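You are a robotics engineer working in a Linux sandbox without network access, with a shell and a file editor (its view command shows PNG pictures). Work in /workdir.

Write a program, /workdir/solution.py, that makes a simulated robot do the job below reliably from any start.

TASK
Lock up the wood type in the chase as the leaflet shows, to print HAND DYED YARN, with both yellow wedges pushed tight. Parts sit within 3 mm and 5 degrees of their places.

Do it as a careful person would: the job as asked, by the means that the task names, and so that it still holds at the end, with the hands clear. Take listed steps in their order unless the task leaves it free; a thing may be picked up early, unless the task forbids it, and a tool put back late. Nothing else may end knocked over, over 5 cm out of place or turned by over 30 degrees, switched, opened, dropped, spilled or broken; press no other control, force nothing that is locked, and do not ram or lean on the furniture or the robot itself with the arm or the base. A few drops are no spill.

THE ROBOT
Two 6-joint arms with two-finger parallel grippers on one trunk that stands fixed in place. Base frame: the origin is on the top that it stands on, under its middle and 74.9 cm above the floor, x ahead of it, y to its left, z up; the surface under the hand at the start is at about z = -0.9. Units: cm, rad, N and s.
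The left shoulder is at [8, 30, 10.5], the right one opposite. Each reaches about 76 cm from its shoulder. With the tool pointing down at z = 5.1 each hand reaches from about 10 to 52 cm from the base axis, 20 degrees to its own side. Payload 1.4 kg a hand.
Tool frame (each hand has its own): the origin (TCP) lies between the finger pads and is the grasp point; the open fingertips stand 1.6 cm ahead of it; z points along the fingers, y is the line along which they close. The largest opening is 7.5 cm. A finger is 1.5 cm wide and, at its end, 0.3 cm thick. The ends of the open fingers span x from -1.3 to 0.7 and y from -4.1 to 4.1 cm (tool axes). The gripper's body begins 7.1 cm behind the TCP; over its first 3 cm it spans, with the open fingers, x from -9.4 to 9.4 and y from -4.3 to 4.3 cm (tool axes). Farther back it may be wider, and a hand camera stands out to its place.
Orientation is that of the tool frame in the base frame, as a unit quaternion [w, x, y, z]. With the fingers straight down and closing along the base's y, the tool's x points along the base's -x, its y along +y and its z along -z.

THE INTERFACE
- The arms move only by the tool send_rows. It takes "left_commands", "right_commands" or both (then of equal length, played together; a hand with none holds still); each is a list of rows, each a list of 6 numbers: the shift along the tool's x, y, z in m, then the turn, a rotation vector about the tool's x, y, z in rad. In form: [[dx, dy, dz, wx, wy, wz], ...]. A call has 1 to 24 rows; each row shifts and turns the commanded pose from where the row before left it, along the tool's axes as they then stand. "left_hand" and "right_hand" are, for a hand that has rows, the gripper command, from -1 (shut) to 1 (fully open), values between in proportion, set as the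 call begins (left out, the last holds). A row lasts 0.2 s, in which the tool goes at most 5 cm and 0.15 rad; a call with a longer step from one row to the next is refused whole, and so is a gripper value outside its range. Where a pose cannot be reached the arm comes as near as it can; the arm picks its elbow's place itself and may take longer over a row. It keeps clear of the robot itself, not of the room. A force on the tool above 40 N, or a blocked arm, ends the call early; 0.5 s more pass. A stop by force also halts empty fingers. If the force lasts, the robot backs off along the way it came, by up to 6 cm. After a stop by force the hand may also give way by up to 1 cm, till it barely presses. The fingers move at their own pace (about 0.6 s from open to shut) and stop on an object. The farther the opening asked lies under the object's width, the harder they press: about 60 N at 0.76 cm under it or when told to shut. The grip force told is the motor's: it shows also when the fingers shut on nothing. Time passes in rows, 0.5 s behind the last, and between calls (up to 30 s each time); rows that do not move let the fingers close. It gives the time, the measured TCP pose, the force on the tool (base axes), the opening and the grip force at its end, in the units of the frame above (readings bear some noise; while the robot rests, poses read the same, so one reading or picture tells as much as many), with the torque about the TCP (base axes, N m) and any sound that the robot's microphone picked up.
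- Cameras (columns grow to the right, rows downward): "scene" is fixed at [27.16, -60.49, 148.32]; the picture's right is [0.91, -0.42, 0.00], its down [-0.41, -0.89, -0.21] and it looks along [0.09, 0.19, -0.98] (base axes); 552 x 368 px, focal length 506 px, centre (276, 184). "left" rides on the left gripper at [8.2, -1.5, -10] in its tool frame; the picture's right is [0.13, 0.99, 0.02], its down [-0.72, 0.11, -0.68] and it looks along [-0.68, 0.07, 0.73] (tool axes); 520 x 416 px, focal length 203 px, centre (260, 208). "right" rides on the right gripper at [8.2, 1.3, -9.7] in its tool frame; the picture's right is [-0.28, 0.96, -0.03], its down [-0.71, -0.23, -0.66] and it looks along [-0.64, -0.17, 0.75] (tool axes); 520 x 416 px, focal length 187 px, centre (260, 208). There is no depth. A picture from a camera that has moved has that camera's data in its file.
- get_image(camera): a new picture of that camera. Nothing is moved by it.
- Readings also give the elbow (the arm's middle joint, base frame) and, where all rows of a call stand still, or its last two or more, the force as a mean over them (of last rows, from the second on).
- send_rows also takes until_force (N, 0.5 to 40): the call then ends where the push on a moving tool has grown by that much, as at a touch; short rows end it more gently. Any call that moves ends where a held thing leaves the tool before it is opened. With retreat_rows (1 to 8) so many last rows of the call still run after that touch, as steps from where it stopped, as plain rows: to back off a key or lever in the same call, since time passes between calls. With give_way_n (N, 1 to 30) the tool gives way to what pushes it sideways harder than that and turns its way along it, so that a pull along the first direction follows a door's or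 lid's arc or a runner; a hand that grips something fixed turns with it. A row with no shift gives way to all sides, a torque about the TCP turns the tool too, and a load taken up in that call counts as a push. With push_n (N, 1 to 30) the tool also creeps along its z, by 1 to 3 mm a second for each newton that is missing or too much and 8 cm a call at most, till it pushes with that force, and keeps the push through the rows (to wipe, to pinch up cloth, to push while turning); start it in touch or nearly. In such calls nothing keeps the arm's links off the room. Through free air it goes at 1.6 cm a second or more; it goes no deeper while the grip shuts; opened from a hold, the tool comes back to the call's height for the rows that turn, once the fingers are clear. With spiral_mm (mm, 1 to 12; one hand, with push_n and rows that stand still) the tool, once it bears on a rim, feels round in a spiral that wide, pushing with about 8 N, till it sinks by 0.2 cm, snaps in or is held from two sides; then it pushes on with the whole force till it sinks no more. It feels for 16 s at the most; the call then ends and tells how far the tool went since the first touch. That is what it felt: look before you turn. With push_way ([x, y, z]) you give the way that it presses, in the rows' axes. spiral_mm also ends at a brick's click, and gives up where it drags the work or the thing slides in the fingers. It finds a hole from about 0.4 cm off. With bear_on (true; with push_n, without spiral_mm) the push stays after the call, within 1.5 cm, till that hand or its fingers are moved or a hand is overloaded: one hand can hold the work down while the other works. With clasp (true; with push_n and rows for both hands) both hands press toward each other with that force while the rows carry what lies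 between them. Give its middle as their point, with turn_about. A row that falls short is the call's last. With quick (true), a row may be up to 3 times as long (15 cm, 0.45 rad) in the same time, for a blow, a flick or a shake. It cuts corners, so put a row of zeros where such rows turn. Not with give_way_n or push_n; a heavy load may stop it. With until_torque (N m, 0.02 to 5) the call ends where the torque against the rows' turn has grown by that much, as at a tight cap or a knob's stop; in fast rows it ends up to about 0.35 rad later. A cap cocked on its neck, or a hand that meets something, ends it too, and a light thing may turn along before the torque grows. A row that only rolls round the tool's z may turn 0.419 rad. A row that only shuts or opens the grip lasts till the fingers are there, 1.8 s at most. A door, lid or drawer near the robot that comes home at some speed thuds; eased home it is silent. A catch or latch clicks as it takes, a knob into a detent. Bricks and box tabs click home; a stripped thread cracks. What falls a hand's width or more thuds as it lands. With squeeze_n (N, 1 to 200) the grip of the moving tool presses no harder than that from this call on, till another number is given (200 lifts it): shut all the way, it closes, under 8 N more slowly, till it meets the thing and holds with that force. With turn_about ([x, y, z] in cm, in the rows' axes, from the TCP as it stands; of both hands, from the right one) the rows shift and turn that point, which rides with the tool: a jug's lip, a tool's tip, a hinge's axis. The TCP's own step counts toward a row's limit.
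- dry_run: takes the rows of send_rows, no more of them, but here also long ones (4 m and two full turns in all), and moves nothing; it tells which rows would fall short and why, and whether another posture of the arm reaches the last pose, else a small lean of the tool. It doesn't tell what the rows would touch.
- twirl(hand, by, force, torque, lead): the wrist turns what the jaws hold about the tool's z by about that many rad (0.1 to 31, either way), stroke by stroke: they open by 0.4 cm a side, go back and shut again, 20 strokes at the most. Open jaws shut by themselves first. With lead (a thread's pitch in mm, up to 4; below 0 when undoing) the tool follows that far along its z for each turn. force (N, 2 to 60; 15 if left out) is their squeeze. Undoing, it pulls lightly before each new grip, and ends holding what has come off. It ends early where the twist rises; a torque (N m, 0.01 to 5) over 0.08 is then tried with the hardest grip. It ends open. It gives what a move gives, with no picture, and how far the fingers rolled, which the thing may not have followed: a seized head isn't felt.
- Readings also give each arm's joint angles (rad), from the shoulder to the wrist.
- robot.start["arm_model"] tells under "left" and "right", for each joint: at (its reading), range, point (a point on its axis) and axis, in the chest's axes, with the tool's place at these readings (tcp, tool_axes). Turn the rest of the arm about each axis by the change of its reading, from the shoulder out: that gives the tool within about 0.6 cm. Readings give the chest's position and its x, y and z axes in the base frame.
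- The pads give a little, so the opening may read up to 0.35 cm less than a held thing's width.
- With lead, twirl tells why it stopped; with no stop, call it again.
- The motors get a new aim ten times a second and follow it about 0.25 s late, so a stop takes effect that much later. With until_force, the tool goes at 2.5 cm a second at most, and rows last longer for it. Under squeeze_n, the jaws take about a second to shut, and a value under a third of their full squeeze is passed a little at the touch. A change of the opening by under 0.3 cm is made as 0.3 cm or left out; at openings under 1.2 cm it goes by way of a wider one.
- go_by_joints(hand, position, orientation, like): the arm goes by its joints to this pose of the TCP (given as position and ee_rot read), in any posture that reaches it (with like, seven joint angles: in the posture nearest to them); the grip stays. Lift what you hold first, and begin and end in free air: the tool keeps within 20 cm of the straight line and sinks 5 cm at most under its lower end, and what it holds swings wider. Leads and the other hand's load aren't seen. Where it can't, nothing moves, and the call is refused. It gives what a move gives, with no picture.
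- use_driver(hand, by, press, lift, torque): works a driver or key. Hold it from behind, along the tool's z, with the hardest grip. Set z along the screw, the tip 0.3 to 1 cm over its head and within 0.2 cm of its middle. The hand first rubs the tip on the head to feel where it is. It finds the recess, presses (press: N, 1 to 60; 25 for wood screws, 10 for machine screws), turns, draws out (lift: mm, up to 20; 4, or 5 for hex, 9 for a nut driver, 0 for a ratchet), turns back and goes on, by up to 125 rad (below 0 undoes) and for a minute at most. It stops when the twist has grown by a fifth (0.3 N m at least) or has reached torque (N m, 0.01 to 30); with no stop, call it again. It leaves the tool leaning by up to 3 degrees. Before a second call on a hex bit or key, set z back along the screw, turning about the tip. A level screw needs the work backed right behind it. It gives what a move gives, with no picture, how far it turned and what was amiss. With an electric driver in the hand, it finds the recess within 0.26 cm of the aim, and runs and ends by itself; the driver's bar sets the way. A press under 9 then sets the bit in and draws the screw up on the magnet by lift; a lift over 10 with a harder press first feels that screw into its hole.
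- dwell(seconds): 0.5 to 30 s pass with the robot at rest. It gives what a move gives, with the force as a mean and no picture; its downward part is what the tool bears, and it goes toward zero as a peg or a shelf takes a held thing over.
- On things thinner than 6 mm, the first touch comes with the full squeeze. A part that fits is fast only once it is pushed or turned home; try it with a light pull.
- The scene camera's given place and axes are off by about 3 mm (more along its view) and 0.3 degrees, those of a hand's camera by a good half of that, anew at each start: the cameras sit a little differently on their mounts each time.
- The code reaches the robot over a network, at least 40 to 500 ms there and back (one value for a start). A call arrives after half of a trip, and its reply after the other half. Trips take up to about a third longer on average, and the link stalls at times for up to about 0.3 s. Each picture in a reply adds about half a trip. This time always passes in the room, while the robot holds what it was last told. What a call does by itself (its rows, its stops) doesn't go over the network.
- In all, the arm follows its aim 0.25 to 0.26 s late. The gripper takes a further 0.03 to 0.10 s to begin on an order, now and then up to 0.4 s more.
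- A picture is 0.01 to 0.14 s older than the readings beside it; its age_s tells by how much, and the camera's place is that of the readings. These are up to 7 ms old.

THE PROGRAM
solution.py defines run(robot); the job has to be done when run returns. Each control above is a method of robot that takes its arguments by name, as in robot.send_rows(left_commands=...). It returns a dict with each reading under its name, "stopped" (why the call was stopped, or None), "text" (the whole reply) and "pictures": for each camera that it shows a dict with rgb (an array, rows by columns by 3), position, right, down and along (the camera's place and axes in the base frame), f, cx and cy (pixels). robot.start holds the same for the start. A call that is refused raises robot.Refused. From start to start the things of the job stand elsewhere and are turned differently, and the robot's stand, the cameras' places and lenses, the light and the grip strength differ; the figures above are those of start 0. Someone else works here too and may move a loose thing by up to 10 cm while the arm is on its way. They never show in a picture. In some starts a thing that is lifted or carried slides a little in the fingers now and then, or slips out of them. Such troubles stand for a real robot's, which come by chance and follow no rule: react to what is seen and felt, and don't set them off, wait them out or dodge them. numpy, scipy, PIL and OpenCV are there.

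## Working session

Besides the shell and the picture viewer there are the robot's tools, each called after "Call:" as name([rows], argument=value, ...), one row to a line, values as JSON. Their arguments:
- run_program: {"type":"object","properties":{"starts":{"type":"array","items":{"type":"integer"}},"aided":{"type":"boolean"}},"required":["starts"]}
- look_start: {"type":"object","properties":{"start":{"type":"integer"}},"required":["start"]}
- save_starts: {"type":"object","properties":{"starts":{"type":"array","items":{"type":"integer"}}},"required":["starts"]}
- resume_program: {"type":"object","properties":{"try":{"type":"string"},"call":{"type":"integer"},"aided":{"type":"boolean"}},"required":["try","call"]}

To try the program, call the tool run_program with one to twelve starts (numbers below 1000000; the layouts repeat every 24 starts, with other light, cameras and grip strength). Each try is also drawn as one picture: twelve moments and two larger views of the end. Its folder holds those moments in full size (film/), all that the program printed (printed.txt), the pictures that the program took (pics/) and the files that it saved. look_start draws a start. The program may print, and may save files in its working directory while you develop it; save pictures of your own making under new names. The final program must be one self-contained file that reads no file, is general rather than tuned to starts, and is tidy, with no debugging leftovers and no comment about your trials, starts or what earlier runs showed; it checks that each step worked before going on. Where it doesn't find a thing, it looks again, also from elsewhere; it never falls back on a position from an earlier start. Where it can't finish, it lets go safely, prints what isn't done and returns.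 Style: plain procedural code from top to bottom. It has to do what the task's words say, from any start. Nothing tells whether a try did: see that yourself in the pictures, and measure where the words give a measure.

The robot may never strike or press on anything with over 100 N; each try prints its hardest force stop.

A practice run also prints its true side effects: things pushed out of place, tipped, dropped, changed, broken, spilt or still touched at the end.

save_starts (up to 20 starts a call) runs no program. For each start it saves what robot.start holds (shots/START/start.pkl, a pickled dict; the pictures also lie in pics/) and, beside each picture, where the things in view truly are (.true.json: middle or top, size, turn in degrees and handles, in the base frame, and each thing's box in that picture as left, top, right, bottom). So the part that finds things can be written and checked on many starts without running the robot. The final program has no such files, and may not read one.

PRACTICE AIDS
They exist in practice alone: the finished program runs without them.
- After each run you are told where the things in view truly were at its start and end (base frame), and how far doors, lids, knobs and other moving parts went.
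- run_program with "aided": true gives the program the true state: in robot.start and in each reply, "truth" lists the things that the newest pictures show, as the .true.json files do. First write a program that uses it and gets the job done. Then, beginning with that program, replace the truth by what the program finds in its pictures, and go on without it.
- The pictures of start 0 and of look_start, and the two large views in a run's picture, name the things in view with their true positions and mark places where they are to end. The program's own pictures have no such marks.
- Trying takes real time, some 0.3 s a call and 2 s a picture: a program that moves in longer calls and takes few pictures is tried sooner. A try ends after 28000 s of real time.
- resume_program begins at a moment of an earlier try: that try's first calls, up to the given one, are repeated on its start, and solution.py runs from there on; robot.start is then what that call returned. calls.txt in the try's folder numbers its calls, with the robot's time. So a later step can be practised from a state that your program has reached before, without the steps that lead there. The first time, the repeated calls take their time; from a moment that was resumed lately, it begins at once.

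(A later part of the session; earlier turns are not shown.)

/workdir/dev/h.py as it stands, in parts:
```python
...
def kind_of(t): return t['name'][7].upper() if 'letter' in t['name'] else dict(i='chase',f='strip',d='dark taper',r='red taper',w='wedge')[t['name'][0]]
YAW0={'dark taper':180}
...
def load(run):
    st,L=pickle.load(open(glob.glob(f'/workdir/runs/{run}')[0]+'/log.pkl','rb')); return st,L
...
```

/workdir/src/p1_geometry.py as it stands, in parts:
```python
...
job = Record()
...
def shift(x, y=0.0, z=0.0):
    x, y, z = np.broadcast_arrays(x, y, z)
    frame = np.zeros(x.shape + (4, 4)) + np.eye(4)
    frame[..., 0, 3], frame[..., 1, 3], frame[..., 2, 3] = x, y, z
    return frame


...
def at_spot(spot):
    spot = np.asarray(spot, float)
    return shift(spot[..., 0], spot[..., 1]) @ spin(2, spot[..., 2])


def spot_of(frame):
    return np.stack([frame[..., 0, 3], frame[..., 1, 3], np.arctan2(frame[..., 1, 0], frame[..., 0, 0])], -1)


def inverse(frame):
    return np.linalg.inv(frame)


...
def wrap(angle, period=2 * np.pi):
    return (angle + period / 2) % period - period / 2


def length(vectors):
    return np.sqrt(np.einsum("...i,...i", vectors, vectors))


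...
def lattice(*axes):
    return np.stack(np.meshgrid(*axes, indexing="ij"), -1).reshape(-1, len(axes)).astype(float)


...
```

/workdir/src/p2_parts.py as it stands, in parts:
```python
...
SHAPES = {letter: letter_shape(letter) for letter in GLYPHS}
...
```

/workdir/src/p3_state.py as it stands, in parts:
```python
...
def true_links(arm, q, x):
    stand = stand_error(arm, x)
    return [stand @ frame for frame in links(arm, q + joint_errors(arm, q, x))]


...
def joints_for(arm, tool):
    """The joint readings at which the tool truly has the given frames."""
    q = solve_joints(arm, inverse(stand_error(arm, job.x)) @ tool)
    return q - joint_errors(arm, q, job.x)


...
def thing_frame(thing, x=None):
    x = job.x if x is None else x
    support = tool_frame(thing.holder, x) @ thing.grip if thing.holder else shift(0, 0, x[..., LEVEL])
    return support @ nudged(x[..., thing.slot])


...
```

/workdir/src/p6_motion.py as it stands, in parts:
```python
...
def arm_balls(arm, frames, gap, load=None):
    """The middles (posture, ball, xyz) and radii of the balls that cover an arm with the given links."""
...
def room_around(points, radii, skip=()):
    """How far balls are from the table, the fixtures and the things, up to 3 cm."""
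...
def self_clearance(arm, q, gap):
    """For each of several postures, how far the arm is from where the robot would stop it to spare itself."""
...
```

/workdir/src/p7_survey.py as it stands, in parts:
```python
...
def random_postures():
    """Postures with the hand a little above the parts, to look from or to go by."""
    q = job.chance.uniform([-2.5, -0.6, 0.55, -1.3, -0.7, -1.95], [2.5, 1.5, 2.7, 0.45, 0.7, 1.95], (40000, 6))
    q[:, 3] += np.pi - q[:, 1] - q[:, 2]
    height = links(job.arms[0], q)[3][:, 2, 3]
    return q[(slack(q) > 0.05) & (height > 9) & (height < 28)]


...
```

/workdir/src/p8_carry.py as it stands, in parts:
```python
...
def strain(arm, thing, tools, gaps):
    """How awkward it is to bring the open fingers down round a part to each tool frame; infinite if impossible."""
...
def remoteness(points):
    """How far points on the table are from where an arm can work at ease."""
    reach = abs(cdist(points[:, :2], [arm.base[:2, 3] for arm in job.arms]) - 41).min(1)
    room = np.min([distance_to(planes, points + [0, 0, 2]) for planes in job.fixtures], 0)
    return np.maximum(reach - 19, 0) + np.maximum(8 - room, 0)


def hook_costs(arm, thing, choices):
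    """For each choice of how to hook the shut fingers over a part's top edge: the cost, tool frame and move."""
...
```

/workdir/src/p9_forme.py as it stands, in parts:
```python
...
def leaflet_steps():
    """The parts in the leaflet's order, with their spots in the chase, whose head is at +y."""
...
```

View /workdir/runs/020_start12/film.png

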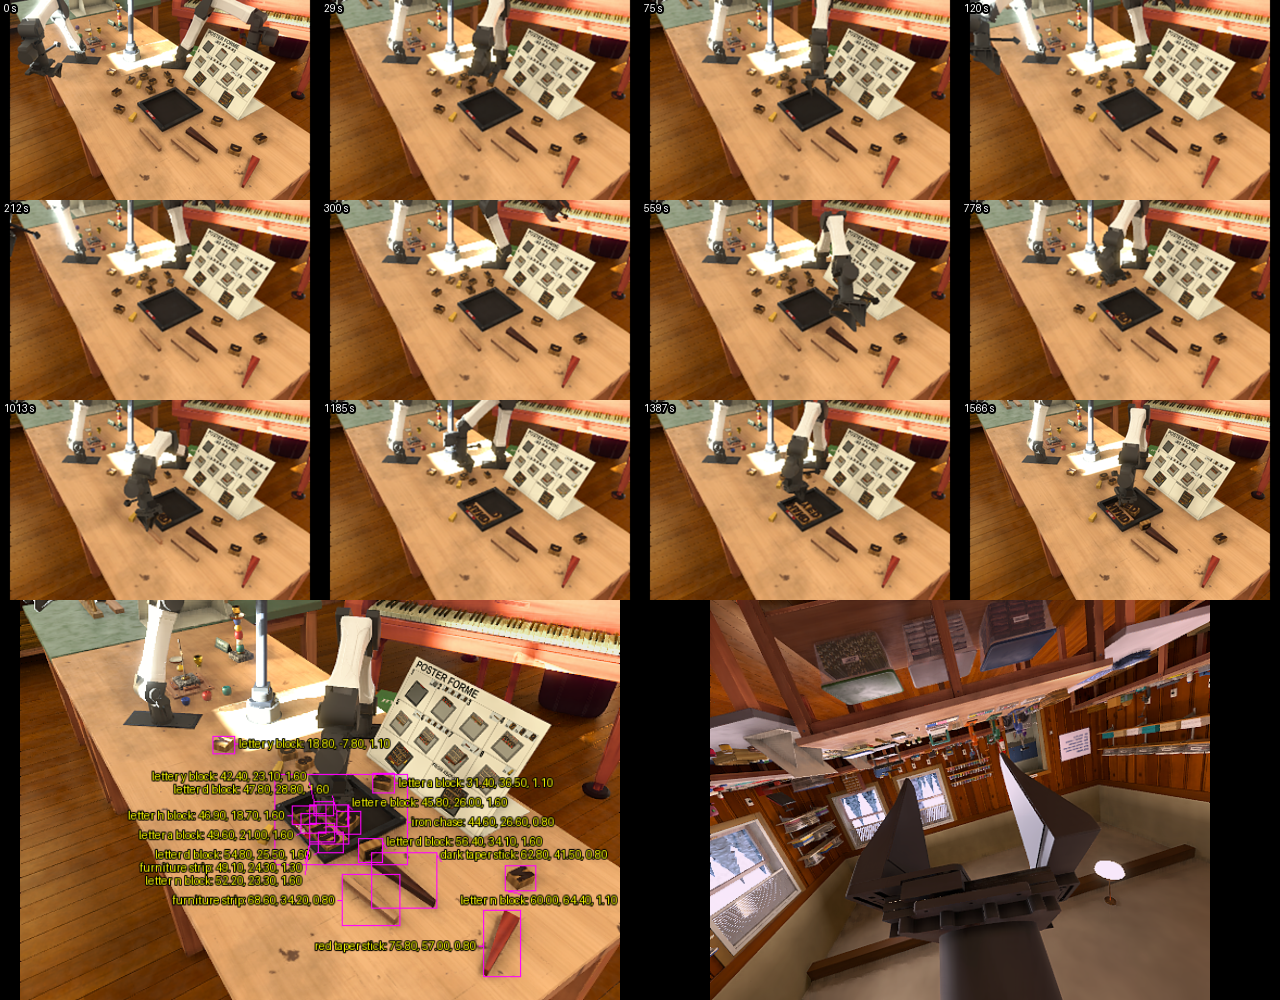

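View /workdir/v/cu.png

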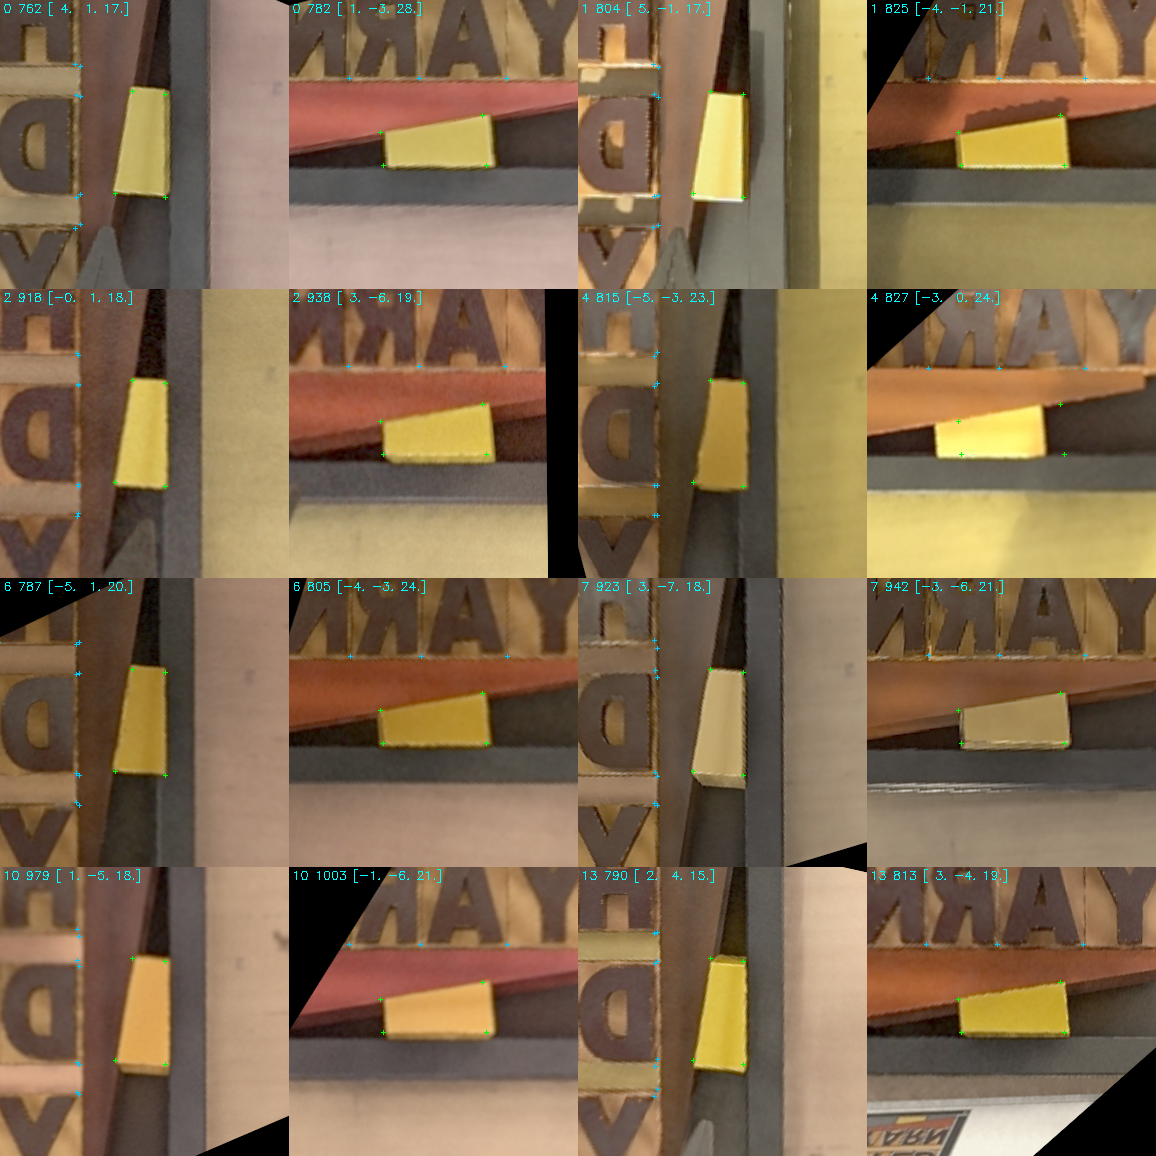

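```bash
cd /workdir && cat dev/end.py dev/h.py dev/show.py; for s in 0 1 2 4 6 7 10 13 15 16; do echo "== $s"; python dev/end.py 020_start$s | cut -c1-400; done
```

```text
# true end state in the chase's frame (aided logs)
exec(open('dev/h.py').read())
st,L=load(sys.argv[1]); T={}
for l in L:
    for t in l.get('r',{}).get('truth',[]): T[t.get('id',(t['name'],tuple(np.round(t['centre'][:2],0))))]=t
last=[l for l in L if l.get('r',{}).get('truth')][-1]
if len(sys.argv)>2: print(last['r']['truth'][0])
for l in L[::-1]:
    tr=l.get('r',{}).get('truth',[])
    if len(tr)>=14: break
c=[t for t in tr if 'chase' in t['name']][0]; s=sum(c['size'][:2])/42.38; C=at_spot([*c['centre'][:2],np.radians(c['yaw'])]); print('s',s,'est',L[-1]['x'][:2],c['foot_top_z'])
S=leaflet_steps()
for t in tr[1:]:
    k=kind_of(t); sp=spot_of(inverse(C)@at_spot([*t['centre'][:2],np.radians(t['yaw']+YAW0.get(k,0))]))/[s,s,1]
    b=min((x for x in S if x.kind==k),key=lambda x:length((x.spot-sp)[:2])); d=sp-b.spot; d[2]=np.degrees(wrap(d[2],SHAPES[k].period))
    print(k,sp[:2],d,np.round((np.array(t['foot_top_z'])-c['foot_top_z'][0])/s,2),np.array(t['size'])/s)
import os; os.environ['OMP_NUM_THREADS']='1'; os.environ['OPENBLAS_NUM_THREADS']='1'
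import glob,pickle,time,sys,json
sys.path.insert(0,'/workdir/dev')
from u import grid,truth
for _f in sorted(glob.glob('/workdir/src/p*.py')): exec(compile(open(_f).read(),_f,'exec'))
np.set_printoptions(precision=2,suppress=True,linewidth=170)
def kind_of(t): return t['name'][7].upper() if 'letter' in t['name'] else dict(i='chase',f='strip',d='dark taper',r='red taper',w='wedge')[t['name'][0]]
YAW0={'dark taper':180}
def true_things(layout,L=()):
    T={}
    for t in [t for l in L for t in l['r'].get('truth',[])]+[t for s in range(layout%24,60,24) for c in('scene','left','right') for t in json.load(open(f'/workdir/shots/{s}/pics/000_{c}.true.json'))['things']]:
        if not any(k[0]==t['name'] and np.hypot(k[1]-t['centre'][0],k[2]-t['centre'][1])<.5 for k in T): T[(t['name'],*t['centre'][:2])]=t
    T=list(T.values()); c=[t for t in T if 'chase' in t['name']][0]; s=sum(c['size'][:2])/42.38
    z=np.mean([[t['foot_top_z'][0],t['foot_top_z'][1]-SHAPES[kind_of(t)].top*s,t['centre'][2]-SHAPES[kind_of(t)].top*s/2] for t in T])
    return [(kind_of(t),np.r_[t['centre'][:2],np.radians(t['yaw']+YAW0.get(kind_of(t),0))]) for t in T],s,z
def fake(start):
    job.x=np.zeros(0); job.cov=np.zeros((0,0)); job.things=[]; new_states([-.4,1],[.6,.05])
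    job.arms=[new_arm('left',1,start),new_arm('right',-1,start)]; job.scene_bracket=new_errors([.3,.3,.005,.5,.005,.005]); job.fixtures=np.zeros((0,6,4)); job.looks=0
RUNS=[('008_start24',24),('008_start5',5),('008_start17',17),('005_start13',13),('004_start3',3)]
def rgbof(flat): return np.clip((np.exp(flat.image[...,:3])-.12)*255*flat.image[...,3:],0,255).astype(np.uint8)
def overlay(view,k=1.5,rot=True):
    im=cv2.resize(view.rgb,None,fx=k,fy=k,interpolation=cv2.INTER_CUBIC)
    im[cv2.resize(cv2.morphologyEx(view.image[...,3],cv2.MORPH_GRADIENT,np.ones((2,2))),im.shape[1::-1])>.4]=(0,0,255)
    for t in job.things:
        fr=shape_frame(t); p,sh=edges_in_view(view,t.shape,fr,t)
        for u in pixels(view,inverse(camera_frame(view))@fr,p[sh]):
            if abs(u).max()<3000: cv2.circle(im,tuple(np.round(((u+.5)*k-.5)*16).astype(int)),10,(0,255,0) if t.seen==job.looks else (0,200,255),-1,cv2.LINE_AA,4)
    return np.ascontiguousarray(im[::-1,::-1]) if rot else im
def note(*a): print(*[f"{v:.2f}" if isinstance(v, float) else v for v in a])
def load(run):
    st,L=pickle.load(open(glob.glob(f'/workdir/runs/{run}')[0]+'/log.pkl','rb')); return st,L
def pic(l):
    k,p=next(iter(l['r']['pictures'].items())); return {**p,'rgb':cv2.imdecode(p['rgb'],1)}
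class Stub:
    """kinematics only"""
    class Refused(Exception): pass
    def __init__(s,start): s.start=start; s.r={k:v for k,v in start.items()}; s.r.update(stopped=None,text=''); s.rows=0; s.calls=0
    def setq(s,arm,q): s.r[arm.name+'_joint angles']=[-arm.side*q[0],q[1],0,q[2],q[3],np.pi/2+arm.side*q[4],arm.side*q[5]]
    def get_image(s,camera): return dict(pictures={camera:s.start['pictures'][camera]},text='')
    def send_rows(s,**kw):
        s.calls+=1
        for arm in job.arms:
            if arm.name+'_commands' in kw:
                T=links(arm,arm.aim)[3]; rows=np.array(kw[arm.name+'_commands']); s.rows+=len(rows)
                assert len(rows)<=24 and length(rows[:,:3]).max()<.05 and length(rows[:,3:]).max()<.15 and np.isfinite(rows).all()
                for r in rows:
                    S=shift(*r[:3]*100); S[:3,:3]=Rotation.from_rotvec(r[3:]).as_matrix(); T=T@S
                s.setq(arm,solve_joints(arm,T))
                if arm.name+'_hand' in kw: s.r[arm.name+'_finger_gap']=s.gap(arm,3.75*(kw[arm.name+'_hand']+1))
        return dict(s.r)
    def gap(s,arm,g): return g
def truths(L,upto=None):
    """latest true spot of everything, from an aided log"""
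    T=[]
    for l in L[:upto]:
        for t in l.get('r',{}).get('truth',[]):
            k=kind_of(t); sp=np.r_[t['centre'][:2],np.radians(t['yaw']+YAW0.get(k,0))]
            if not any(k==a and length((sp-b)[:2])<.3 for a,b in T): T.append((k,sp))
    return T
def logged_views(L):
    for l in L:
        if 'r' not in l: continue
        if l['name']!='get_image':
            if 'right_joint angles' in l['r']: take_readings(l['r'])
        elif l['kw']['camera']!='scene': yield new_view(pic(l),job.arms[l['kw']['camera']=='right'])
def nearest(T,kind,spot):
    k,sp=min(T,key=lambda t:length((t[1]-spot)[:2])); d=spot-sp; d[2]=np.degrees(wrap(d[2],SHAPES[k].period)); return k,d
def colour_map(views,mid,R=52,res=4,marks=True):
    P=lattice(spread(R,1/res)[::-1],spread(R,1/res),[0])[:,[1,0,2]]+[*mid,job.x[LEVEL]+2]; n=int(np.sqrt(len(P))); S=np.zeros((len(P),3)); W=np.zeros(len(P))+1e-6; G=np.zeros(len(P))
    for v in views:
        uv=pixels(v,inverse(v.frame),P); r=v.frame[:3,3]-P; g=v.f*r[:,2]/(r**2).sum(1)*(sample(v.image,uv)[:,3]>.99); w=g**4; S+=sample(v.rgb,uv)*w[:,None]; W+=w; G=np.maximum(G,g)
    im=(S/W[:,None]*np.where(G>4,1,.6)[:,None]).reshape(n,n,3).astype(np.uint8).copy()
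    for t in job.things if marks else []:
        p=(apply(shape_frame(t),np.c_[t.shape.outline,np.zeros(4)])[:,:2]-mid)*[res,-res]+n//2; cv2.polylines(im,[(p*16).astype(np.int32)],True,(0,255,0),1,cv2.LINE_AA,4); cv2.putText(im,t.kind[:2],tuple(p.max(0).astype(int)),0,.35,(0,255,255))
    return im
def at_call(st,L,i):
    """job as it was just before log entry i was made (estimates only)"""
    job.robot=Record(start=st); job.x=np.zeros(0); job.cov=np.zeros((0,0)); new_states([0,1],[1,1]); job.arms=[new_arm('left',1,st),new_arm('right',-1,st)]; job.looks=0; job.chance=np.random.default_rng(0)
    r=[m['r'] for m in [dict(r=st)]+L[:i] if 'right_joint angles' in m.get('r',{})][-1]
    for a in job.arms: a.q=a.aim=a.parked=joint_readings(a,r); a.gap=r[a.name+'_finger_gap']
    job.x=L[i]['x'].copy(); job.cov=np.zeros((len(job.x),)*2); job.fixtures=np.array([prism(f,-1,2.1) for f in FEET[-1:]+FEET])
    job.things=[Record(kind=k,shape=SHAPES[k],slot=s,holder=None,score=0,misses=0,seen=0) for k,s,f,h in L[i]['things'] if not h]
def framed_views(st,L,a,b):
    V=[]
    for i in range(a,min(b,len(L)-1)):
        if L[i]['name']=='get_image' and L[i]['kw']['camera']!='scene' and 'x' in L[i+1]:
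            at_call(st,L,i+1); v=new_view(pic(L[i]),job.arms[L[i]['kw']['camera']=='right']); v.call=i+1
            job.cov[v.arm.wobble,v.arm.wobble]=WOBBLE**2; take_in(v); V.append(v)
    return V
# show.py RUN out CALL... : the pictures at/before calls with the estimates after them; env K=kind crops round that thing, Z=zoom
exec(open('dev/h.py').read())
st,L=load(sys.argv[1]); K=os.environ.get('K'); Z=float(os.environ.get('Z',2.5 if K else 1)); R=int(os.environ.get('R',90)); ims=[]
for n in map(int,sys.argv[3:]):
    i=max(j for j in range(n) if L[j]['name']=='get_image'); l=L[i]; p=pic(l); im=cv2.resize(p['rgb'],None,fx=Z,fy=Z,interpolation=cv2.INTER_CUBIC)
    im=(255*(im/255.)**float(os.environ.get('G',.7))).astype(np.uint8); mid=None
    if l['kw']['camera']!='scene':
        job.robot=Record(start=st); job.x=np.zeros(0); job.cov=np.zeros((0,0)); new_states([0,1],[1,1]); job.arms=[new_arm('left',1,st),new_arm('right',-1,st)]
        arm=job.arms[l['kw']['camera']=='right']; arm.q=joint_readings(arm,[m['r'] for m in [dict(r=st)]+L[:i] if 'right_joint angles' in m.get('r',{})][-1])
        nx=L[min(i+1,len(L)-1)]; job.x=nx['x']; v=Record(arm=arm,frame=None,f=p['f'],centre=np.array([p['cx'],p['cy']])-.5); C=inverse(camera_frame(v))
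        for k,slot,fr,held in nx['things']:
            sh=SHAPES[k]; P=np.c_[sh.outline,np.full(4,sh.top)]*job.x[1]
            if apply(C@fr,P)[:,2].min()<1: continue
            u=(pixels(v,C@fr,P)+.5)*Z-.5
            if not os.environ.get('N'):
                for c in u: cv2.drawMarker(im,tuple(np.round(c).astype(int)),(0,255,255) if held else (0,255,0),0,5)
            if k==K and (mid is None or held or length(u.mean(0)/Z-[260,230])<length(mid/Z-[260,230])): mid=u.mean(0)
    if K:
        mid=np.array([260,230])*Z if mid is None else mid; im=cv2.getRectSubPix(im,(int(2*R*Z),)*2,tuple(map(float,mid)))
    im=np.ascontiguousarray(im[::-1,::-1]) if l['kw']['camera']!='scene' else im; cv2.putText(im,str(i+1),(5,15),0,.5,(0,255,255)); ims.append(im)
c=int(os.environ.get('C',3)); h,w=np.max([i.shape[:2] for i in ims],0); ims=[np.pad(i,((0,h-i.shape[0]),(0,w-i.shape[1]),(0,0))) for i in ims]; c=min(c,len(ims)); ims+=[ims[0]*0]*(-len(ims)%c)
cv2.imwrite('v/'+sys.argv[2]+'.png',np.vstack([np.hstack(ims[i:i+c]) for i in range(0,len(ims),c)])[...,::-1])
== 0
s 0.9981123171307219 est [-0.79  1.  ] [-0.9, 0.9]
D [3.28 1.74] [ 0.02 -0.04  0.  ] [0.6  2.91] [3.41 4.21 2.3 ]
N [-6.9  -3.68] [ 0.02 -0.01  0.  ] [0.6  2.91] [3.21 4.21 2.3 ]
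A [-0.11  7.18] [ 0.06 -0.04  0.  ] [0.6  2.91] [3.61 4.21 2.3 ]
H [3.26 7.22] [-0.01 -0.    0.  ] [0.6  2.91] [3.31 4.21 2.3 ]
strip [-1.77 -0.95] [0.06 0.   0.  ] [0.6 2.4] [13.43  1.3   1.8 ]
D [-6.79  1.77] [ 0.06 -0.01  0.  ] [0.6  2.91] [3.41 4.21 2.3 ]
E [-3.64  1.78] [0.04 0.01 0.  ] [0.6  2.91] [3.01 4.21 2.3 ]
Y [-0.36  1.77] [-0.05 -0.    0.  ] [0.6  2.91] [3.81 4.21 2.3 ]
D [-6.81  7.25] [0.04 0.03 0.  ] [0.6  2.91] [3.41 4.21 2.3 ]
strip [-1.79  4.53] [0.04 0.04 0.  ] [0.6 2.4] [13.43  1.3   1.8 ]
N [-3.53  7.23] [0.03 0.01 0.  ] [0.6  2.91] [3.21 4.21 2.3 ]
R [-3.85 -3.71] [ 0.01 -0.04  0.  ] [0.6  2.91] [2.91 4.21 2.3 ]
A [-0.62 -3.64] [0.   0.03 0.  ] [0.6  2.91] [3.61 4.21 2.3 ]
Y [ 3.03 -3.68] [-0.02 -0.    0.  ] [0.6  2.91] [3.81 4.21 2.3 ]
dark taper [6.51 1.81] [ 0.03 -0.03 -0.  ] [0.6 2.4] [14.93  3.11  1.8 ]
== 1
s 1.0830580462482304 est [-0.94  1.07] [-0.9, 1.0]
D [-6.9   1.73] [-0.05 -0.04  0.  ] [0.55 2.86] [3.42 4.15 2.31]
N [-3.61  7.18] [-0.05 -0.04  0.  ] [0.55 2.86] [3.23 4.15 2.31]
A [-0.21  7.27] [-0.04  0.05  0.  ] [0.55 2.86] [3.6  4.15 2.31]
H [3.26 7.28] [-0.01  0.06  0.  ] [0.55 2.86] [3.32 4.15 2.31]
strip [-1.85  4.54] [-0.02  0.05  0.  ] [0.55 2.31] [13.39  1.29  1.75]
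D [3.23 1.79] [-0.03  0.02  0.  ] [0.55 2.86] [3.42 4.15 2.31]
E [-3.7   1.76] [-0.02 -0.01  0.  ] [0.55 2.86] [2.95 4.15 2.31]
Y [-0.36  1.78] [-0.05  0.01  0.  ] [0.55 2.86] [3.79 4.15 2.31]
D [-6.88  7.23] [-0.03  0.01  0.  ] [0.55 2.86] [3.42 4.15 2.31]
strip [-1.88 -0.95] [-0.05  0.    0.  ] [0.55 2.31] [13.39  1.29  1.75]
N [-6.99 -3.69] [-0.06 -0.01  0.  ] [0.55 2.86] [3.23 4.15 2.31]
R [-3.92 -3.65] [-0.06  0.02  0.  ] [0.55 2.86] [2.95 4.15 2.31]
A [-0.65 -3.69] [-0.03 -0.02  0.  ] [0.55 2.86] [3.6  4.15 2.31]
Y [ 3.01 -3.62] [-0.03  0.05  0.  ] [0.55 2.86] [3.79 4.15 2.31]
dark taper [6.44 1.82] [-0.05 -0.02  0.  ] [0.55 2.31] [14.96  3.14  1.75]
== 2
s 1.009910335063709 est [-0.67  1.  ] [-0.8, 1.0]
D [-6.83  1.64] [ 0.02 -0.13  0.  ] [0.59 2.87] [3.37 4.16 2.28]
N [-6.87 -3.77] [ 0.06 -0.09  0.  ] [0.59 2.87] [3.17 4.16 2.28]
A [-0.21  7.17] [-0.04 -0.05  0.  ] [0.59 2.87] [3.56 4.16 2.28]
H [3.2  7.15] [-0.07 -0.07  0.  ] [0.59 2.87] [3.27 4.16 2.28]
strip [-1.92  4.43] [-0.09 -0.07  0.  ] [0.59 2.38] [13.37  1.29  1.78]
D [-6.9   7.13] [-0.05 -0.09  0.  ] [0.59 2.87] [3.37 4.16 2.28]
E [-3.74  1.67] [-0.06 -0.1   0.  ] [0.59 2.87] [2.97 4.16 2.28]
Y [-0.35  1.75] [-0.04 -0.02  0.  ] [0.59 2.87] [3.76 4.16 2.28]
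D [3.15 1.74] [-0.11 -0.03  0.  ] [0.59 2.87] [3.37 4.16 2.28]
strip [-1.85 -1.06] [-0.02 -0.11  0.  ] [0.59 2.38] [13.37  1.29  1.78]
N [-3.6   7.09] [-0.04 -0.13  0.  ] [0.59 2.87] [3.17 4.16 2.28]
R [-3.87 -3.74] [-0.01 -0.07  0.  ] [0.59 2.87] [2.87 4.16 2.28]
A [-0.58 -3.68] [ 0.04 -0.01  0.  ] [0.59 2.87] [3.56 4.16 2.28]
Y [ 3.02 -3.68] [-0.03 -0.    0.  ] [0.59 2.87] [3.76 4.16 2.28]
dark taper [6.45 1.81] [-0.04 -0.03  0.  ] [0.59 2.38] [14.95  3.07  1.78]
== 4
s 0.9863142991977346 est [-0.66  0.98] [-0.6, 1.1]
D [-6.85  1.81] [-0.    0.03  0.  ] [0.61 2.84] [3.35 4.16 2.33]
N [-6.88 -3.67] [ 0.05 -0.    0.  ] [0.61 2.84] [3.24 4.16 2.33]
A [-0.16  7.2 ] [ 0.01 -0.02  0.  ] [0.61 2.84] [3.55 4.16 2.33]
H [3.27 7.21] [ 0.01 -0.01  0.  ] [0.61 2.84] [3.35 4.16 2.33]
strip [-1.8  4.4] [ 0.03 -0.1   0.  ] [0.61 2.33] [13.38  1.22  1.82]
D [3.24 1.73] [-0.02 -0.05  0.  ] [0.61 2.84] [3.35 4.16 2.33]
E [-3.7   1.76] [-0.02 -0.01  0.  ] [0.61 2.84] [2.94 4.16 2.33]
Y [-0.33  1.69] [-0.02 -0.09  0.  ] [0.61 2.84] [3.75 4.16 2.33]
D [-6.79  7.15] [ 0.06 -0.07  0.  ] [0.61 2.84] [3.35 4.16 2.33]
strip [-1.86 -0.95] [-0.03  0.    0.  ] [0.61 2.33] [13.38  1.22  1.82]
N [-3.5   7.13] [ 0.05 -0.09  0.  ] [0.61 2.84] [3.24 4.16 2.33]
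R [-3.87 -3.75] [-0.01 -0.08  0.  ] [0.61 2.84] [2.94 4.16 2.33]
A [-0.67 -3.71] [-0.05 -0.04  0.  ] [0.61 2.84] [3.55 4.16 2.33]
Y [ 2.99 -3.73] [-0.06 -0.06  0.  ] [0.61 2.84] [3.75 4.16 2.33]
dark taper [6.45 1.76] [-0.03 -0.08  0.  ] [0.61 2.33] [14.9   3.14  1.82]
== 6
s 0.9556394525719678 est [-0.16  0.95] [-0.1, 1.6]
D [-6.82  1.72] [ 0.03 -0.05  0.  ] [0.52 2.83] [3.35 4.19 2.3 ]
N [-3.49  7.16] [ 0.07 -0.06  0.  ] [0.52 2.83] [3.24 4.19 2.3 ]
A [-0.59 -3.68] [ 0.03 -0.01  0.  ] [0.52 2.83] [3.56 4.19 2.3 ]
H [3.21 7.16] [-0.06 -0.06  0.  ] [0.52 2.83] [3.35 4.19 2.3 ]
strip [-1.83 -1.01] [-0.   -0.07  0.  ] [0.52 2.3 ] [13.39  1.26  1.78]
D [3.2  1.78] [-0.06  0.    0.  ] [0.52 2.83] [3.35 4.19 2.3 ]
E [-3.73  1.76] [-0.05 -0.01  0.  ] [0.52 2.83] [2.93 4.19 2.3 ]
Y [-0.35  1.72] [-0.04 -0.06  0.  ] [0.52 2.83] [3.77 4.19 2.3 ]
D [-6.86  7.2 ] [-0.01 -0.02  0.  ] [0.52 2.83] [3.35 4.19 2.3 ]
strip [-1.78  4.51] [0.05 0.02 0.  ] [0.52 2.3 ] [13.39  1.26  1.78]
N [-6.91 -3.71] [ 0.01 -0.04  0.  ] [0.52 2.83] [3.24 4.19 2.3 ]
R [-3.83 -3.68] [ 0.03 -0.    0.  ] [0.52 2.83] [2.93 4.19 2.3 ]
A [-0.17  7.21] [ 0.   -0.01  0.  ] [0.52 2.83] [3.56 4.19 2.3 ]
Y [ 3.02 -3.71] [-0.03 -0.04  0.  ] [0.52 2.83] [3.77 4.19 2.3 ]
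dark taper [6.44 1.77] [-0.05 -0.07  0.  ] [0.52 2.3 ] [14.96  3.14  1.78]
== 7
s 1.019348749410099 est [-0.33  1.02] [0.0, 1.7]
D [3.3  1.83] [0.04 0.06 0.  ] [0.49 2.84] [3.34 4.22 2.35]
N [-3.58  7.29] [-0.02  0.07  0.  ] [0.49 2.84] [3.24 4.22 2.35]
A [-0.22  7.3 ] [-0.05  0.08  0.  ] [0.49 2.84] [3.53 4.22 2.35]
strip [-1.82  4.56] [0.01 0.06 0.  ] [0.49 2.26] [13.44  1.28  1.77]
D [-6.84  1.75] [ 0.01 -0.03  0.  ] [0.49 2.84] [3.34 4.22 2.35]
E [-3.69  1.85] [-0.01  0.08  0.  ] [0.49 2.84] [2.94 4.22 2.35]
Y [-0.33  1.86] [-0.02  0.08  0.  ] [0.49 2.84] [3.73 4.22 2.35]
D [-6.87  7.2 ] [-0.02 -0.02  0.  ] [0.49 2.84] [3.34 4.22 2.35]
strip [-1.79 -0.9 ] [0.04 0.05 0.  ] [0.49 2.35] [13.44  1.28  1.77]
N [-6.88 -3.63] [0.05 0.04 0.  ] [0.49 2.84] [3.24 4.22 2.35]
R [-3.87 -3.65] [-0.01  0.02  0.  ] [0.49 2.84] [2.94 4.22 2.35]
A [-0.52 -3.64] [0.1  0.03 0.  ] [0.49 2.84] [3.53 4.22 2.35]
Y [ 3.05 -3.59] [0.01 0.08 0.  ] [0.49 2.84] [3.73 4.22 2.35]
dark taper [6.46 1.93] [-0.03  0.09  0.  ] [0.49 2.26] [15.01  3.14  1.77]
red taper [-1.8  -7.26] [ 0.06 -0.02  0.  ] [0.49 2.35] [13.34  2.94  1.77]
== 10
s 1.0901368570080228 est [-0.39  1.08] [-0.4, 1.5]
D [3.31 1.75] [ 0.05 -0.02  0.  ] [0.55 2.84] [3.39 4.22 2.29]
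N [-3.57  7.2 ] [-0.01 -0.02  0.  ] [0.55 2.84] [3.21 4.22 2.29]
A [-0.58 -3.7 ] [ 0.04 -0.03  0.  ] [0.55 2.84] [3.58 4.22 2.29]
H [3.31 7.2 ] [ 0.04 -0.02  0.  ] [0.55 2.84] [3.3  4.22 2.29]
strip [-1.82  4.41] [ 0.01 -0.09  0.  ] [0.55 2.29] [13.39  1.28  1.74]
D [-6.81  1.75] [ 0.04 -0.02  0.  ] [0.55 2.84] [3.39 4.22 2.29]
E [-3.63  1.69] [ 0.05 -0.09  0.  ] [0.55 2.84] [2.94 4.22 2.29]
Y [-0.32  1.75] [-0.01 -0.02  0.  ] [0.55 2.84] [3.76 4.22 2.29]
D [-6.88  7.14] [-0.03 -0.08  0.  ] [0.55 2.84] [3.39 4.22 2.29]
strip [-1.75 -0.97] [ 0.08 -0.02  0.  ] [0.55 2.29] [13.39  1.28  1.74]
N [-6.88 -3.76] [ 0.05 -0.09  0.  ] [0.55 2.84] [3.21 4.22 2.29]
R [-3.83 -3.7 ] [ 0.03 -0.03  0.  ] [0.55 2.84] [2.94 4.22 2.29]
A [-0.19  7.2 ] [-0.02 -0.02  0.  ] [0.55 2.84] [3.58 4.22 2.29]
Y [ 3.11 -3.63] [0.07 0.04 0.  ] [0.55 2.84] [3.76 4.22 2.29]
dark taper [6.49 1.82] [ 0.   -0.02  0.  ] [0.55 2.29] [14.95  3.12  1.74]
== 13
s 1.0783388390750355 est [-0.71  1.08] [-0.5, 1.4]
D [-6.84  7.19] [ 0.01 -0.03  0.  ] [0.56 2.87] [3.34 4.17 2.32]
N [-6.88 -3.7 ] [ 0.05 -0.03  0.  ] [0.56 2.87] [3.25 4.17 2.32]
A [-0.17  7.26] [0.   0.04 0.  ] [0.56 2.87] [3.52 4.17 2.32]
H [3.31 7.27] [0.04 0.05 0.  ] [0.56 2.87] [3.34 4.17 2.32]
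strip [-1.82  4.51] [0.01 0.02 0.  ] [0.56 2.32] [13.45  1.3   1.76]
D [-6.86  1.74] [-0.01 -0.03  0.  ] [0.56 2.87] [3.34 4.17 2.32]
E [-3.66  1.8 ] [0.02 0.03 0.  ] [0.56 2.87] [2.97 4.17 2.32]
Y [ 3.09 -3.59] [0.05 0.08 0.  ] [0.56 2.87] [3.8  4.17 2.32]
D [3.29 1.83] [0.03 0.05 0.  ] [0.56 2.87] [3.34 4.17 2.32]
strip [-1.75 -0.94] [0.08 0.   0.  ] [0.56 2.32] [13.45  1.3   1.76]
N [-3.55  7.23] [0.01 0.01 0.  ] [0.56 2.87] [3.25 4.17 2.32]
R [-3.77 -3.63] [0.09 0.04 0.  ] [0.56 2.87] [2.97 4.17 2.32]
A [-0.58 -3.66] [0.04 0.01 0.  ] [0.56 2.87] [3.52 4.17 2.32]
Y [-0.27  1.83] [0.04 0.05 0.  ] [0.56 2.87] [3.8  4.17 2.32]
dark taper [6.49 1.88] [0.01 0.04 0.  ] [0.56 2.32] [14.93  3.06  1.76]
== 15
s 0.9509202453987728 est [-0.28  0.95] [-0.2, 1.5]
D [-6.88  1.92] [-0.03  0.15  0.  ] [0.53 2.84] [3.37 4.21 2.31]
N [-3.53  7.28] [0.02 0.06 0.  ] [0.53 2.84] [3.26 4.21 2.31]
A [-0.17  7.27] [0.   0.05 0.  ] [0.53 2.84] [3.58 4.21 2.31]
H [3.3  7.25] [0.04 0.03 0.  ] [0.53 2.84] [3.37 4.21 2.31]
strip [-1.84  4.59] [-0.01  0.09  0.  ] [0.53 2.31] [13.46  1.26  1.79]
D [3.22 1.78] [-0.04  0.01  0.  ] [0.53 2.84] [3.37 4.21 2.31]
E [-3.72  1.81] [-0.04  0.04  0.  ] [0.53 2.84] [2.94 4.21 2.31]
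Y [ 3.03 -3.58] [-0.01  0.09  0.  ] [0.53 2.84] [3.79 4.21 2.31]
D [-6.9   7.29] [-0.05  0.07  0.  ] [0.53 2.84] [3.37 4.21 2.31]
strip [-1.82 -0.88] [0.01 0.07 0.  ] [0.53 2.31] [13.46  1.26  1.79]
N [-6.96 -3.54] [-0.04  0.13  0.  ] [0.53 2.84] [3.26 4.21 2.31]
R [-3.91 -3.55] [-0.05  0.13  0.  ] [0.53 2.84] [2.94 4.21 2.31]
A [-0.65 -3.55] [-0.03  0.12  0.  ] [0.53 2.84] [3.58 4.21 2.31]
Y [-0.36  1.8 ] [-0.05  0.03  0.  ] [0.53 2.84] [3.79 4.21 2.31]
dark taper [6.48 1.88] [0.   0.04 0.  ] [0.53 2.31] [14.93  3.15  1.79]
== 16
s 1.045304388862671 est [-0.53  1.04] [-0.6, 1.3]
D [-6.84  1.74] [ 0.01 -0.03  0.  ] [0.57 2.87] [3.35 4.21 2.3 ]
N [-3.57  7.2 ] [-0.01 -0.02  0.  ] [0.57 2.87] [3.25 4.21 2.3 ]
A [-0.56 -3.69] [ 0.06 -0.02  0.  ] [0.57 2.87] [3.54 4.21 2.3 ]
H [3.23 7.21] [-0.04 -0.01  0.  ] [0.57 2.87] [3.35 4.21 2.3 ]
strip [-1.83 -0.95] [-0. -0.  0.] [0.57 2.39] [13.39  1.24  1.82]
D [-6.91  7.15] [-0.06 -0.07  0.  ] [0.57 2.87] [3.35 4.21 2.3 ]
E [-3.69  1.74] [-0.01 -0.03  0.  ] [0.57 2.87] [2.97 4.21 2.3 ]
Y [-0.35  1.79] [-0.04  0.01  0.  ] [0.57 2.87] [3.73 4.21 2.3 ]
D [3.3  1.81] [0.04 0.03 0.  ] [0.57 2.87] [3.35 4.21 2.3 ]
strip [-1.81  4.48] [ 0.02 -0.02  0.  ] [0.57 2.39] [13.39  1.24  1.82]
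N [-6.87 -3.68] [ 0.06 -0.01  0.  ] [0.57 2.87] [3.25 4.21 2.3 ]
R [-3.81 -3.71] [ 0.05 -0.04  0.  ] [0.57 2.87] [2.97 4.21 2.3 ]
A [-0.2   7.15] [-0.03 -0.07  0.  ] [0.57 2.87] [3.54 4.21 2.3 ]
Y [ 3.08 -3.67] [0.04 0.   0.  ] [0.57 2.87] [3.73 4.21 2.3 ]
dark taper [6.54 1.83] [ 0.06 -0.01  0.  ] [0.57 2.39] [14.92  3.06  1.82]
```

View /workdir/runs/020_start14/film.png

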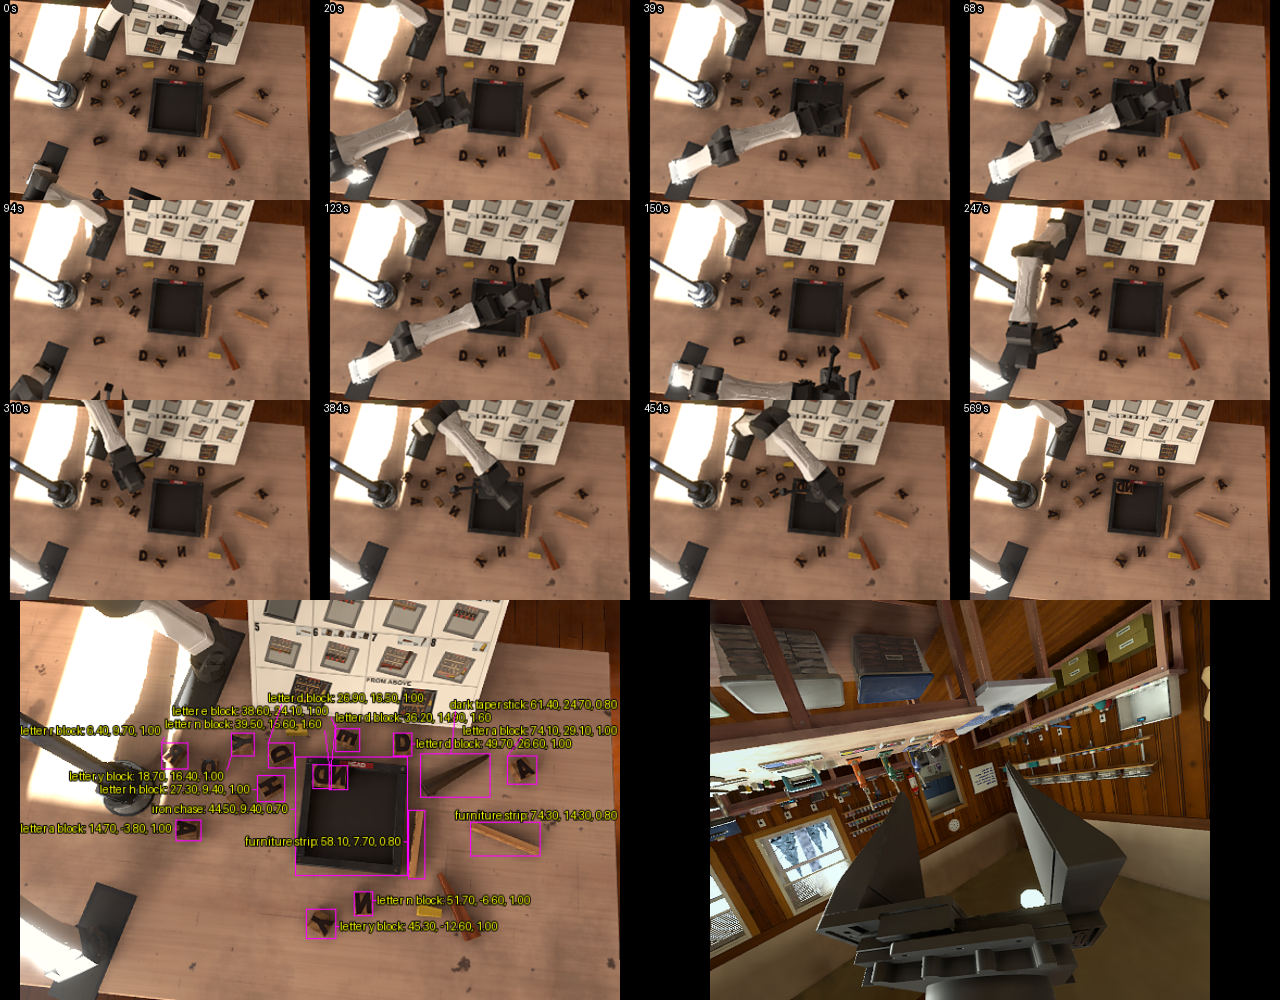

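```bash
cd /workdir && cat > dev/end.py <<'E'
# end.py GLOB : worst true end offsets in the chase's frame (aided logs)
exec(open('dev/h.py').read())
for d in sorted(glob.glob('runs/'+sys.argv[1])):
    if not os.path.exists(d+'/log.pkl'): continue
    st,L=load(d[5:])
    for l in L[::-1]:
        tr=l.get('r',{}).get('truth',[])
        if len(tr)>=14: break
    c=[t for t in tr if 'chase' in t['name']][0]; s=sum(c['size'][:2])/42.38; C=at_spot([*c['centre'][:2],np.radians(c['yaw'])]); S=leaflet_steps(); D=[]
    for t in tr[1:]:
        k=kind_of(t); sp=spot_of(inverse(C)@at_spot([*t['centre'][:2],np.radians(t['yaw']+YAW0.get(k,0))]))/[s,s,1]
        if k in 'SO': continue
        b=min((x for x in S if x.kind==k),key=lambda x:length((x.spot-sp)[:2])); e=sp-b.spot; e[2]=np.degrees(wrap(e[2],SHAPES[k].period)); D.append((length(e[:2]),k,e))
    print(d[5:],len(D),max(D,key=lambda e:e[0]))
E
cat >> dev/h.py <<'E'
def snapshot(run,call,postures=False):
    import zlib
    S=pickle.load(open(f'/workdir/runs/{run}/snaps.pkl','rb')); n=max(k for k in S if k<=call)
    vars(job).update(pickle.loads(zlib.decompress(S[n]))); job.chance=np.random.default_rng(0)
    if postures: job.postures=random_postures()
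    return n
E
cat > dev/y1.py <<'E'
exec(open('dev/h.py').read())
print(snapshot('020_start14',170)); print(job.leaflet,job.x[:2])
A=[t for t in job.things if t.kind=='A' and job.x[t.slot[0]]>60][0]; print(job.x[A.slot]); arm=job.arms[0]
low, high = np.array([[0, 0.3, -1.1, 2, -0.7, 0, -2.1], [3.999, 1.2, 1.1, 6, 0.7, 1.25, 2.1]])
ch=job.chance.uniform(low, high, (60000, 7)); c,tools,moves=hook_costs(arm,A,ch); ok=np.isfinite(c); print(ok.sum())
ch,c,tools,moves=ch[ok],c[ok],tools[ok],moves[ok]
q=joints_for(arm,tools); P,R=arm_balls(arm,true_links(arm,q,job.x),0); room=room_around(P,R,[A]); sc=self_clearance(arm,q,0)
o=np.argsort(-room.min(1))[:12]
for i in o: print(ch[i],round(c[i],1),room[i].min().round(2),room[i].argmin(),sc[i].round(1),moves[i],q[i],strain(arm,A,tools[i:i+1],0),strain(arm,A,shift(*moves[i])@tools[i:i+1],0))
print(np.bincount(room.argmin(1)))
print(np.argsort(np.argsort(c))[o])
print(remoteness(thing_frame(A)[None,:3,3]+lattice([-6,-3,0],[-6,-3,0,3],[0])).reshape(3,4))
E
python dev/y1.py
```

```text
166
[40.55 29.7   0.23  1.1 ] [-0.22  1.  ]
[75.63 25.64  0.93  0.    0.    0.  ]
5086
[ 3.12  0.82 -0.08  3.12  0.21  1.07 -1.8 ] 13.6 0.17 0 7.1 [2.06 2.34 0.  ] [-0.25  0.95  1.35 -0.25  0.35 -1.58] [4.36] [inf]
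[ 3.18  0.37 -0.41  3.59  0.27  0.99 -2.05] 15.6 0.12 0 7.2 [3.13 1.77 0.  ] [-0.25  0.97  1.25 -0.09  0.39 -1.76] [5.65] [inf]
[ 3.35  0.89 -0.66  4.95  0.17  1.05 -1.76] 20.1 0.1 0 7.2 [4.77 1.33 0.  ] [-0.24  0.97  1.28 -0.19  0.32 -1.55] [5.99] [inf]
[ 3.18  0.31 -1.03  5.11  0.25  1.   -1.9 ] 23.5 0.1 0 7.2 [ 5.08 -0.54  0.  ] [-0.24  0.97  1.25 -0.09  0.37 -1.63] [6.08] [inf]
[ 3.11  0.56 -0.69  3.26  0.15  0.99 -1.7 ] 21.5 0.08 0 7.1 [3.16 0.77 0.  ] [-0.22  0.93  1.29 -0.11  0.27 -1.5 ] [6.65] [inf]
[ 3.14  0.51 -1.08  3.61  0.35  0.94 -2.05] 18.3 0.07 0 7.2 [ 3.57 -0.53  0.  ] [-0.26  1.02  1.12  0.09  0.44 -1.68] [7.04] [inf]
[ 3.35  0.56 -1.02  4.81  0.17  1.01 -1.8 ] 22.7 0.05 0 7.2 [ 4.79 -0.43  0.  ] [-0.23  0.97  1.25 -0.12  0.3  -1.58] [8.07] [inf]
[ 3.21  0.86  0.49  2.32  0.16  0.9  -2.1 ] 10.8 0.05 0 7.2 [0.35 2.3  0.  ] [-0.22  0.95  1.24  0.03  0.26 -1.87] [8.35] [inf]
[ 3.25  0.76 -0.86  4.78  0.16  0.96 -1.75] 22.3 0.04 0 7.2 [4.77 0.31 0.  ] [-0.23  0.96  1.2  -0.01  0.28 -1.53] [8.54] [inf]
[ 3.1   0.68  0.03  2.48  0.02  1.07 -1.74] 15.7 0.04 0 7.1 [1.44 2.02 0.  ] [-0.19  0.89  1.47 -0.33  0.14 -1.65] [8.55] [inf]
[ 3.4   0.48  0.68  4.79  0.19  1.02 -1.74] 11.1 0.03 0 7.2 [-0.15  4.79  0.  ] [-0.24  0.98  1.23 -0.12  0.32 -1.52] [8.62] [inf]
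[ 3.17  0.42  0.01  3.83  0.49  1.09 -1.73] 14.3 0.03 15 7.3 [2.28 3.08 0.  ] [-0.3   1.11  1.    0.    0.65 -1.31] [8.74] [inf]
[3941    6    0    0    0    0    0    0    0    0    0   10    0    0    0   86    0   17   12    0   17    5    0    1    0    0    0  983    0    0    0    0    0
    0    0    0    0    0    0    0    0    0    0    0    0    0    0    0    0    0    0    0    0    0    0    0    0    0    0    0    0    0    0    0    0    0
    0    0    0    0    0    0    0    0    0    0    0    0    0    0    0    0    0    0    0    0    0    0    0    0    0    0    0    0    0    0    0    0    0
    0    0    0    0    0    0    8]
[4000 4335 4851 5024 4942 4690 4989 3443 4974 4362 3523 4139]
[[ 4.47  4.06  3.78  3.65]
 [ 7.44  7.04  6.78  6.65]
 [10.4  10.02  9.77  9.65]]
```

```bash
cd /workdir && grep -E "^(7[6-9][0-9]|8[0-9][0-9]|9[0-9][0-9]) " runs/020_start16/notes.txt | grep -vE "descend|press|plan" | cut -c1-170; grep -E "stock|things" runs/020_start16/notes.txt | cut -c1-420; cat dev/cm.py; python dev/cm.py 020_start16 110
```

```text
794 fetch wedge [39.16 42.53 -1.77] left 3.41 at [-0.09  0.21  2.72] z [ 0.1  -0.24 -0.97] y [-1.   0.  -0.1]
800 grip wedge 4.47 0.00
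801 TROUBLE the fingers have missed the wedge
802 off wedge loose
802 fetch wedge [39.11 42.52 -1.78] left 5.41 at [ 0.11 -0.    2.44] z [-0.12  0.   -0.99] y [-0. -1.  0.]
807 TROUBLE the wedge has moved
808 off wedge loose
808 fetch wedge [39.4  41.35 -1.85] left 5.39 at [ 0.11 -0.    2.44] z [-0.12  0.   -0.99] y [-0. -1.  0.]
814 grip wedge 1.82 0.00
815 TROUBLE the fingers have missed the wedge
816 off wedge loose
48 stock 20 ['wedge'] [('block on its side', array([55., 33.]), 0.41, 1.9, 0.1), ('wedge', array([49., 34.]), 0.33, 1.6, 0.0)]
71 stock 30 ['wedge'] [('wedge', array([44., 58.]), 0.36, 0.5, 0.0), ('wedge', array([40., 40.]), 0.35, 5.8, 0.02)]
95 stock 40 ['strip', 'wedge'] []
109 stock 46 ['strip', 'wedge'] []
125 stock 52 ['strip', 'wedge'] [('wedge', array([17.,  6.]), 0.32, 4.4, 0.04)]
125 things chase:0.75 D:0.82 D:0.81 D:0.82 Y:0.69 H:0.81 Y:0.70 E:0.76 R:0.73 O:0.79 N:0.70 A:0.69 N:0.73 A:0.64 S:0.57 red taper:0.77 dark taper:0.73 strip:0.64 strip:0.57 strip:0.55 wedge:0.67
# cm.py RUN upto : colour map of the survey views with the things as then known
exec(open('dev/h.py').read())
st,L=load(sys.argv[1]); n=int(sys.argv[2]); V=framed_views(st,L,int(os.environ.get('F',0)),n); at_call(st,L,n)
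c=[t for t in job.things if t.kind=='chase'][0]; mid=np.array(eval(os.environ.get('M','None')) or job.x[c.slot[:2]])
cv2.imwrite('v/cm.png',colour_map(V,mid,int(os.environ.get('R',52)),int(os.environ.get('RES',8)))[...,::-1])
```

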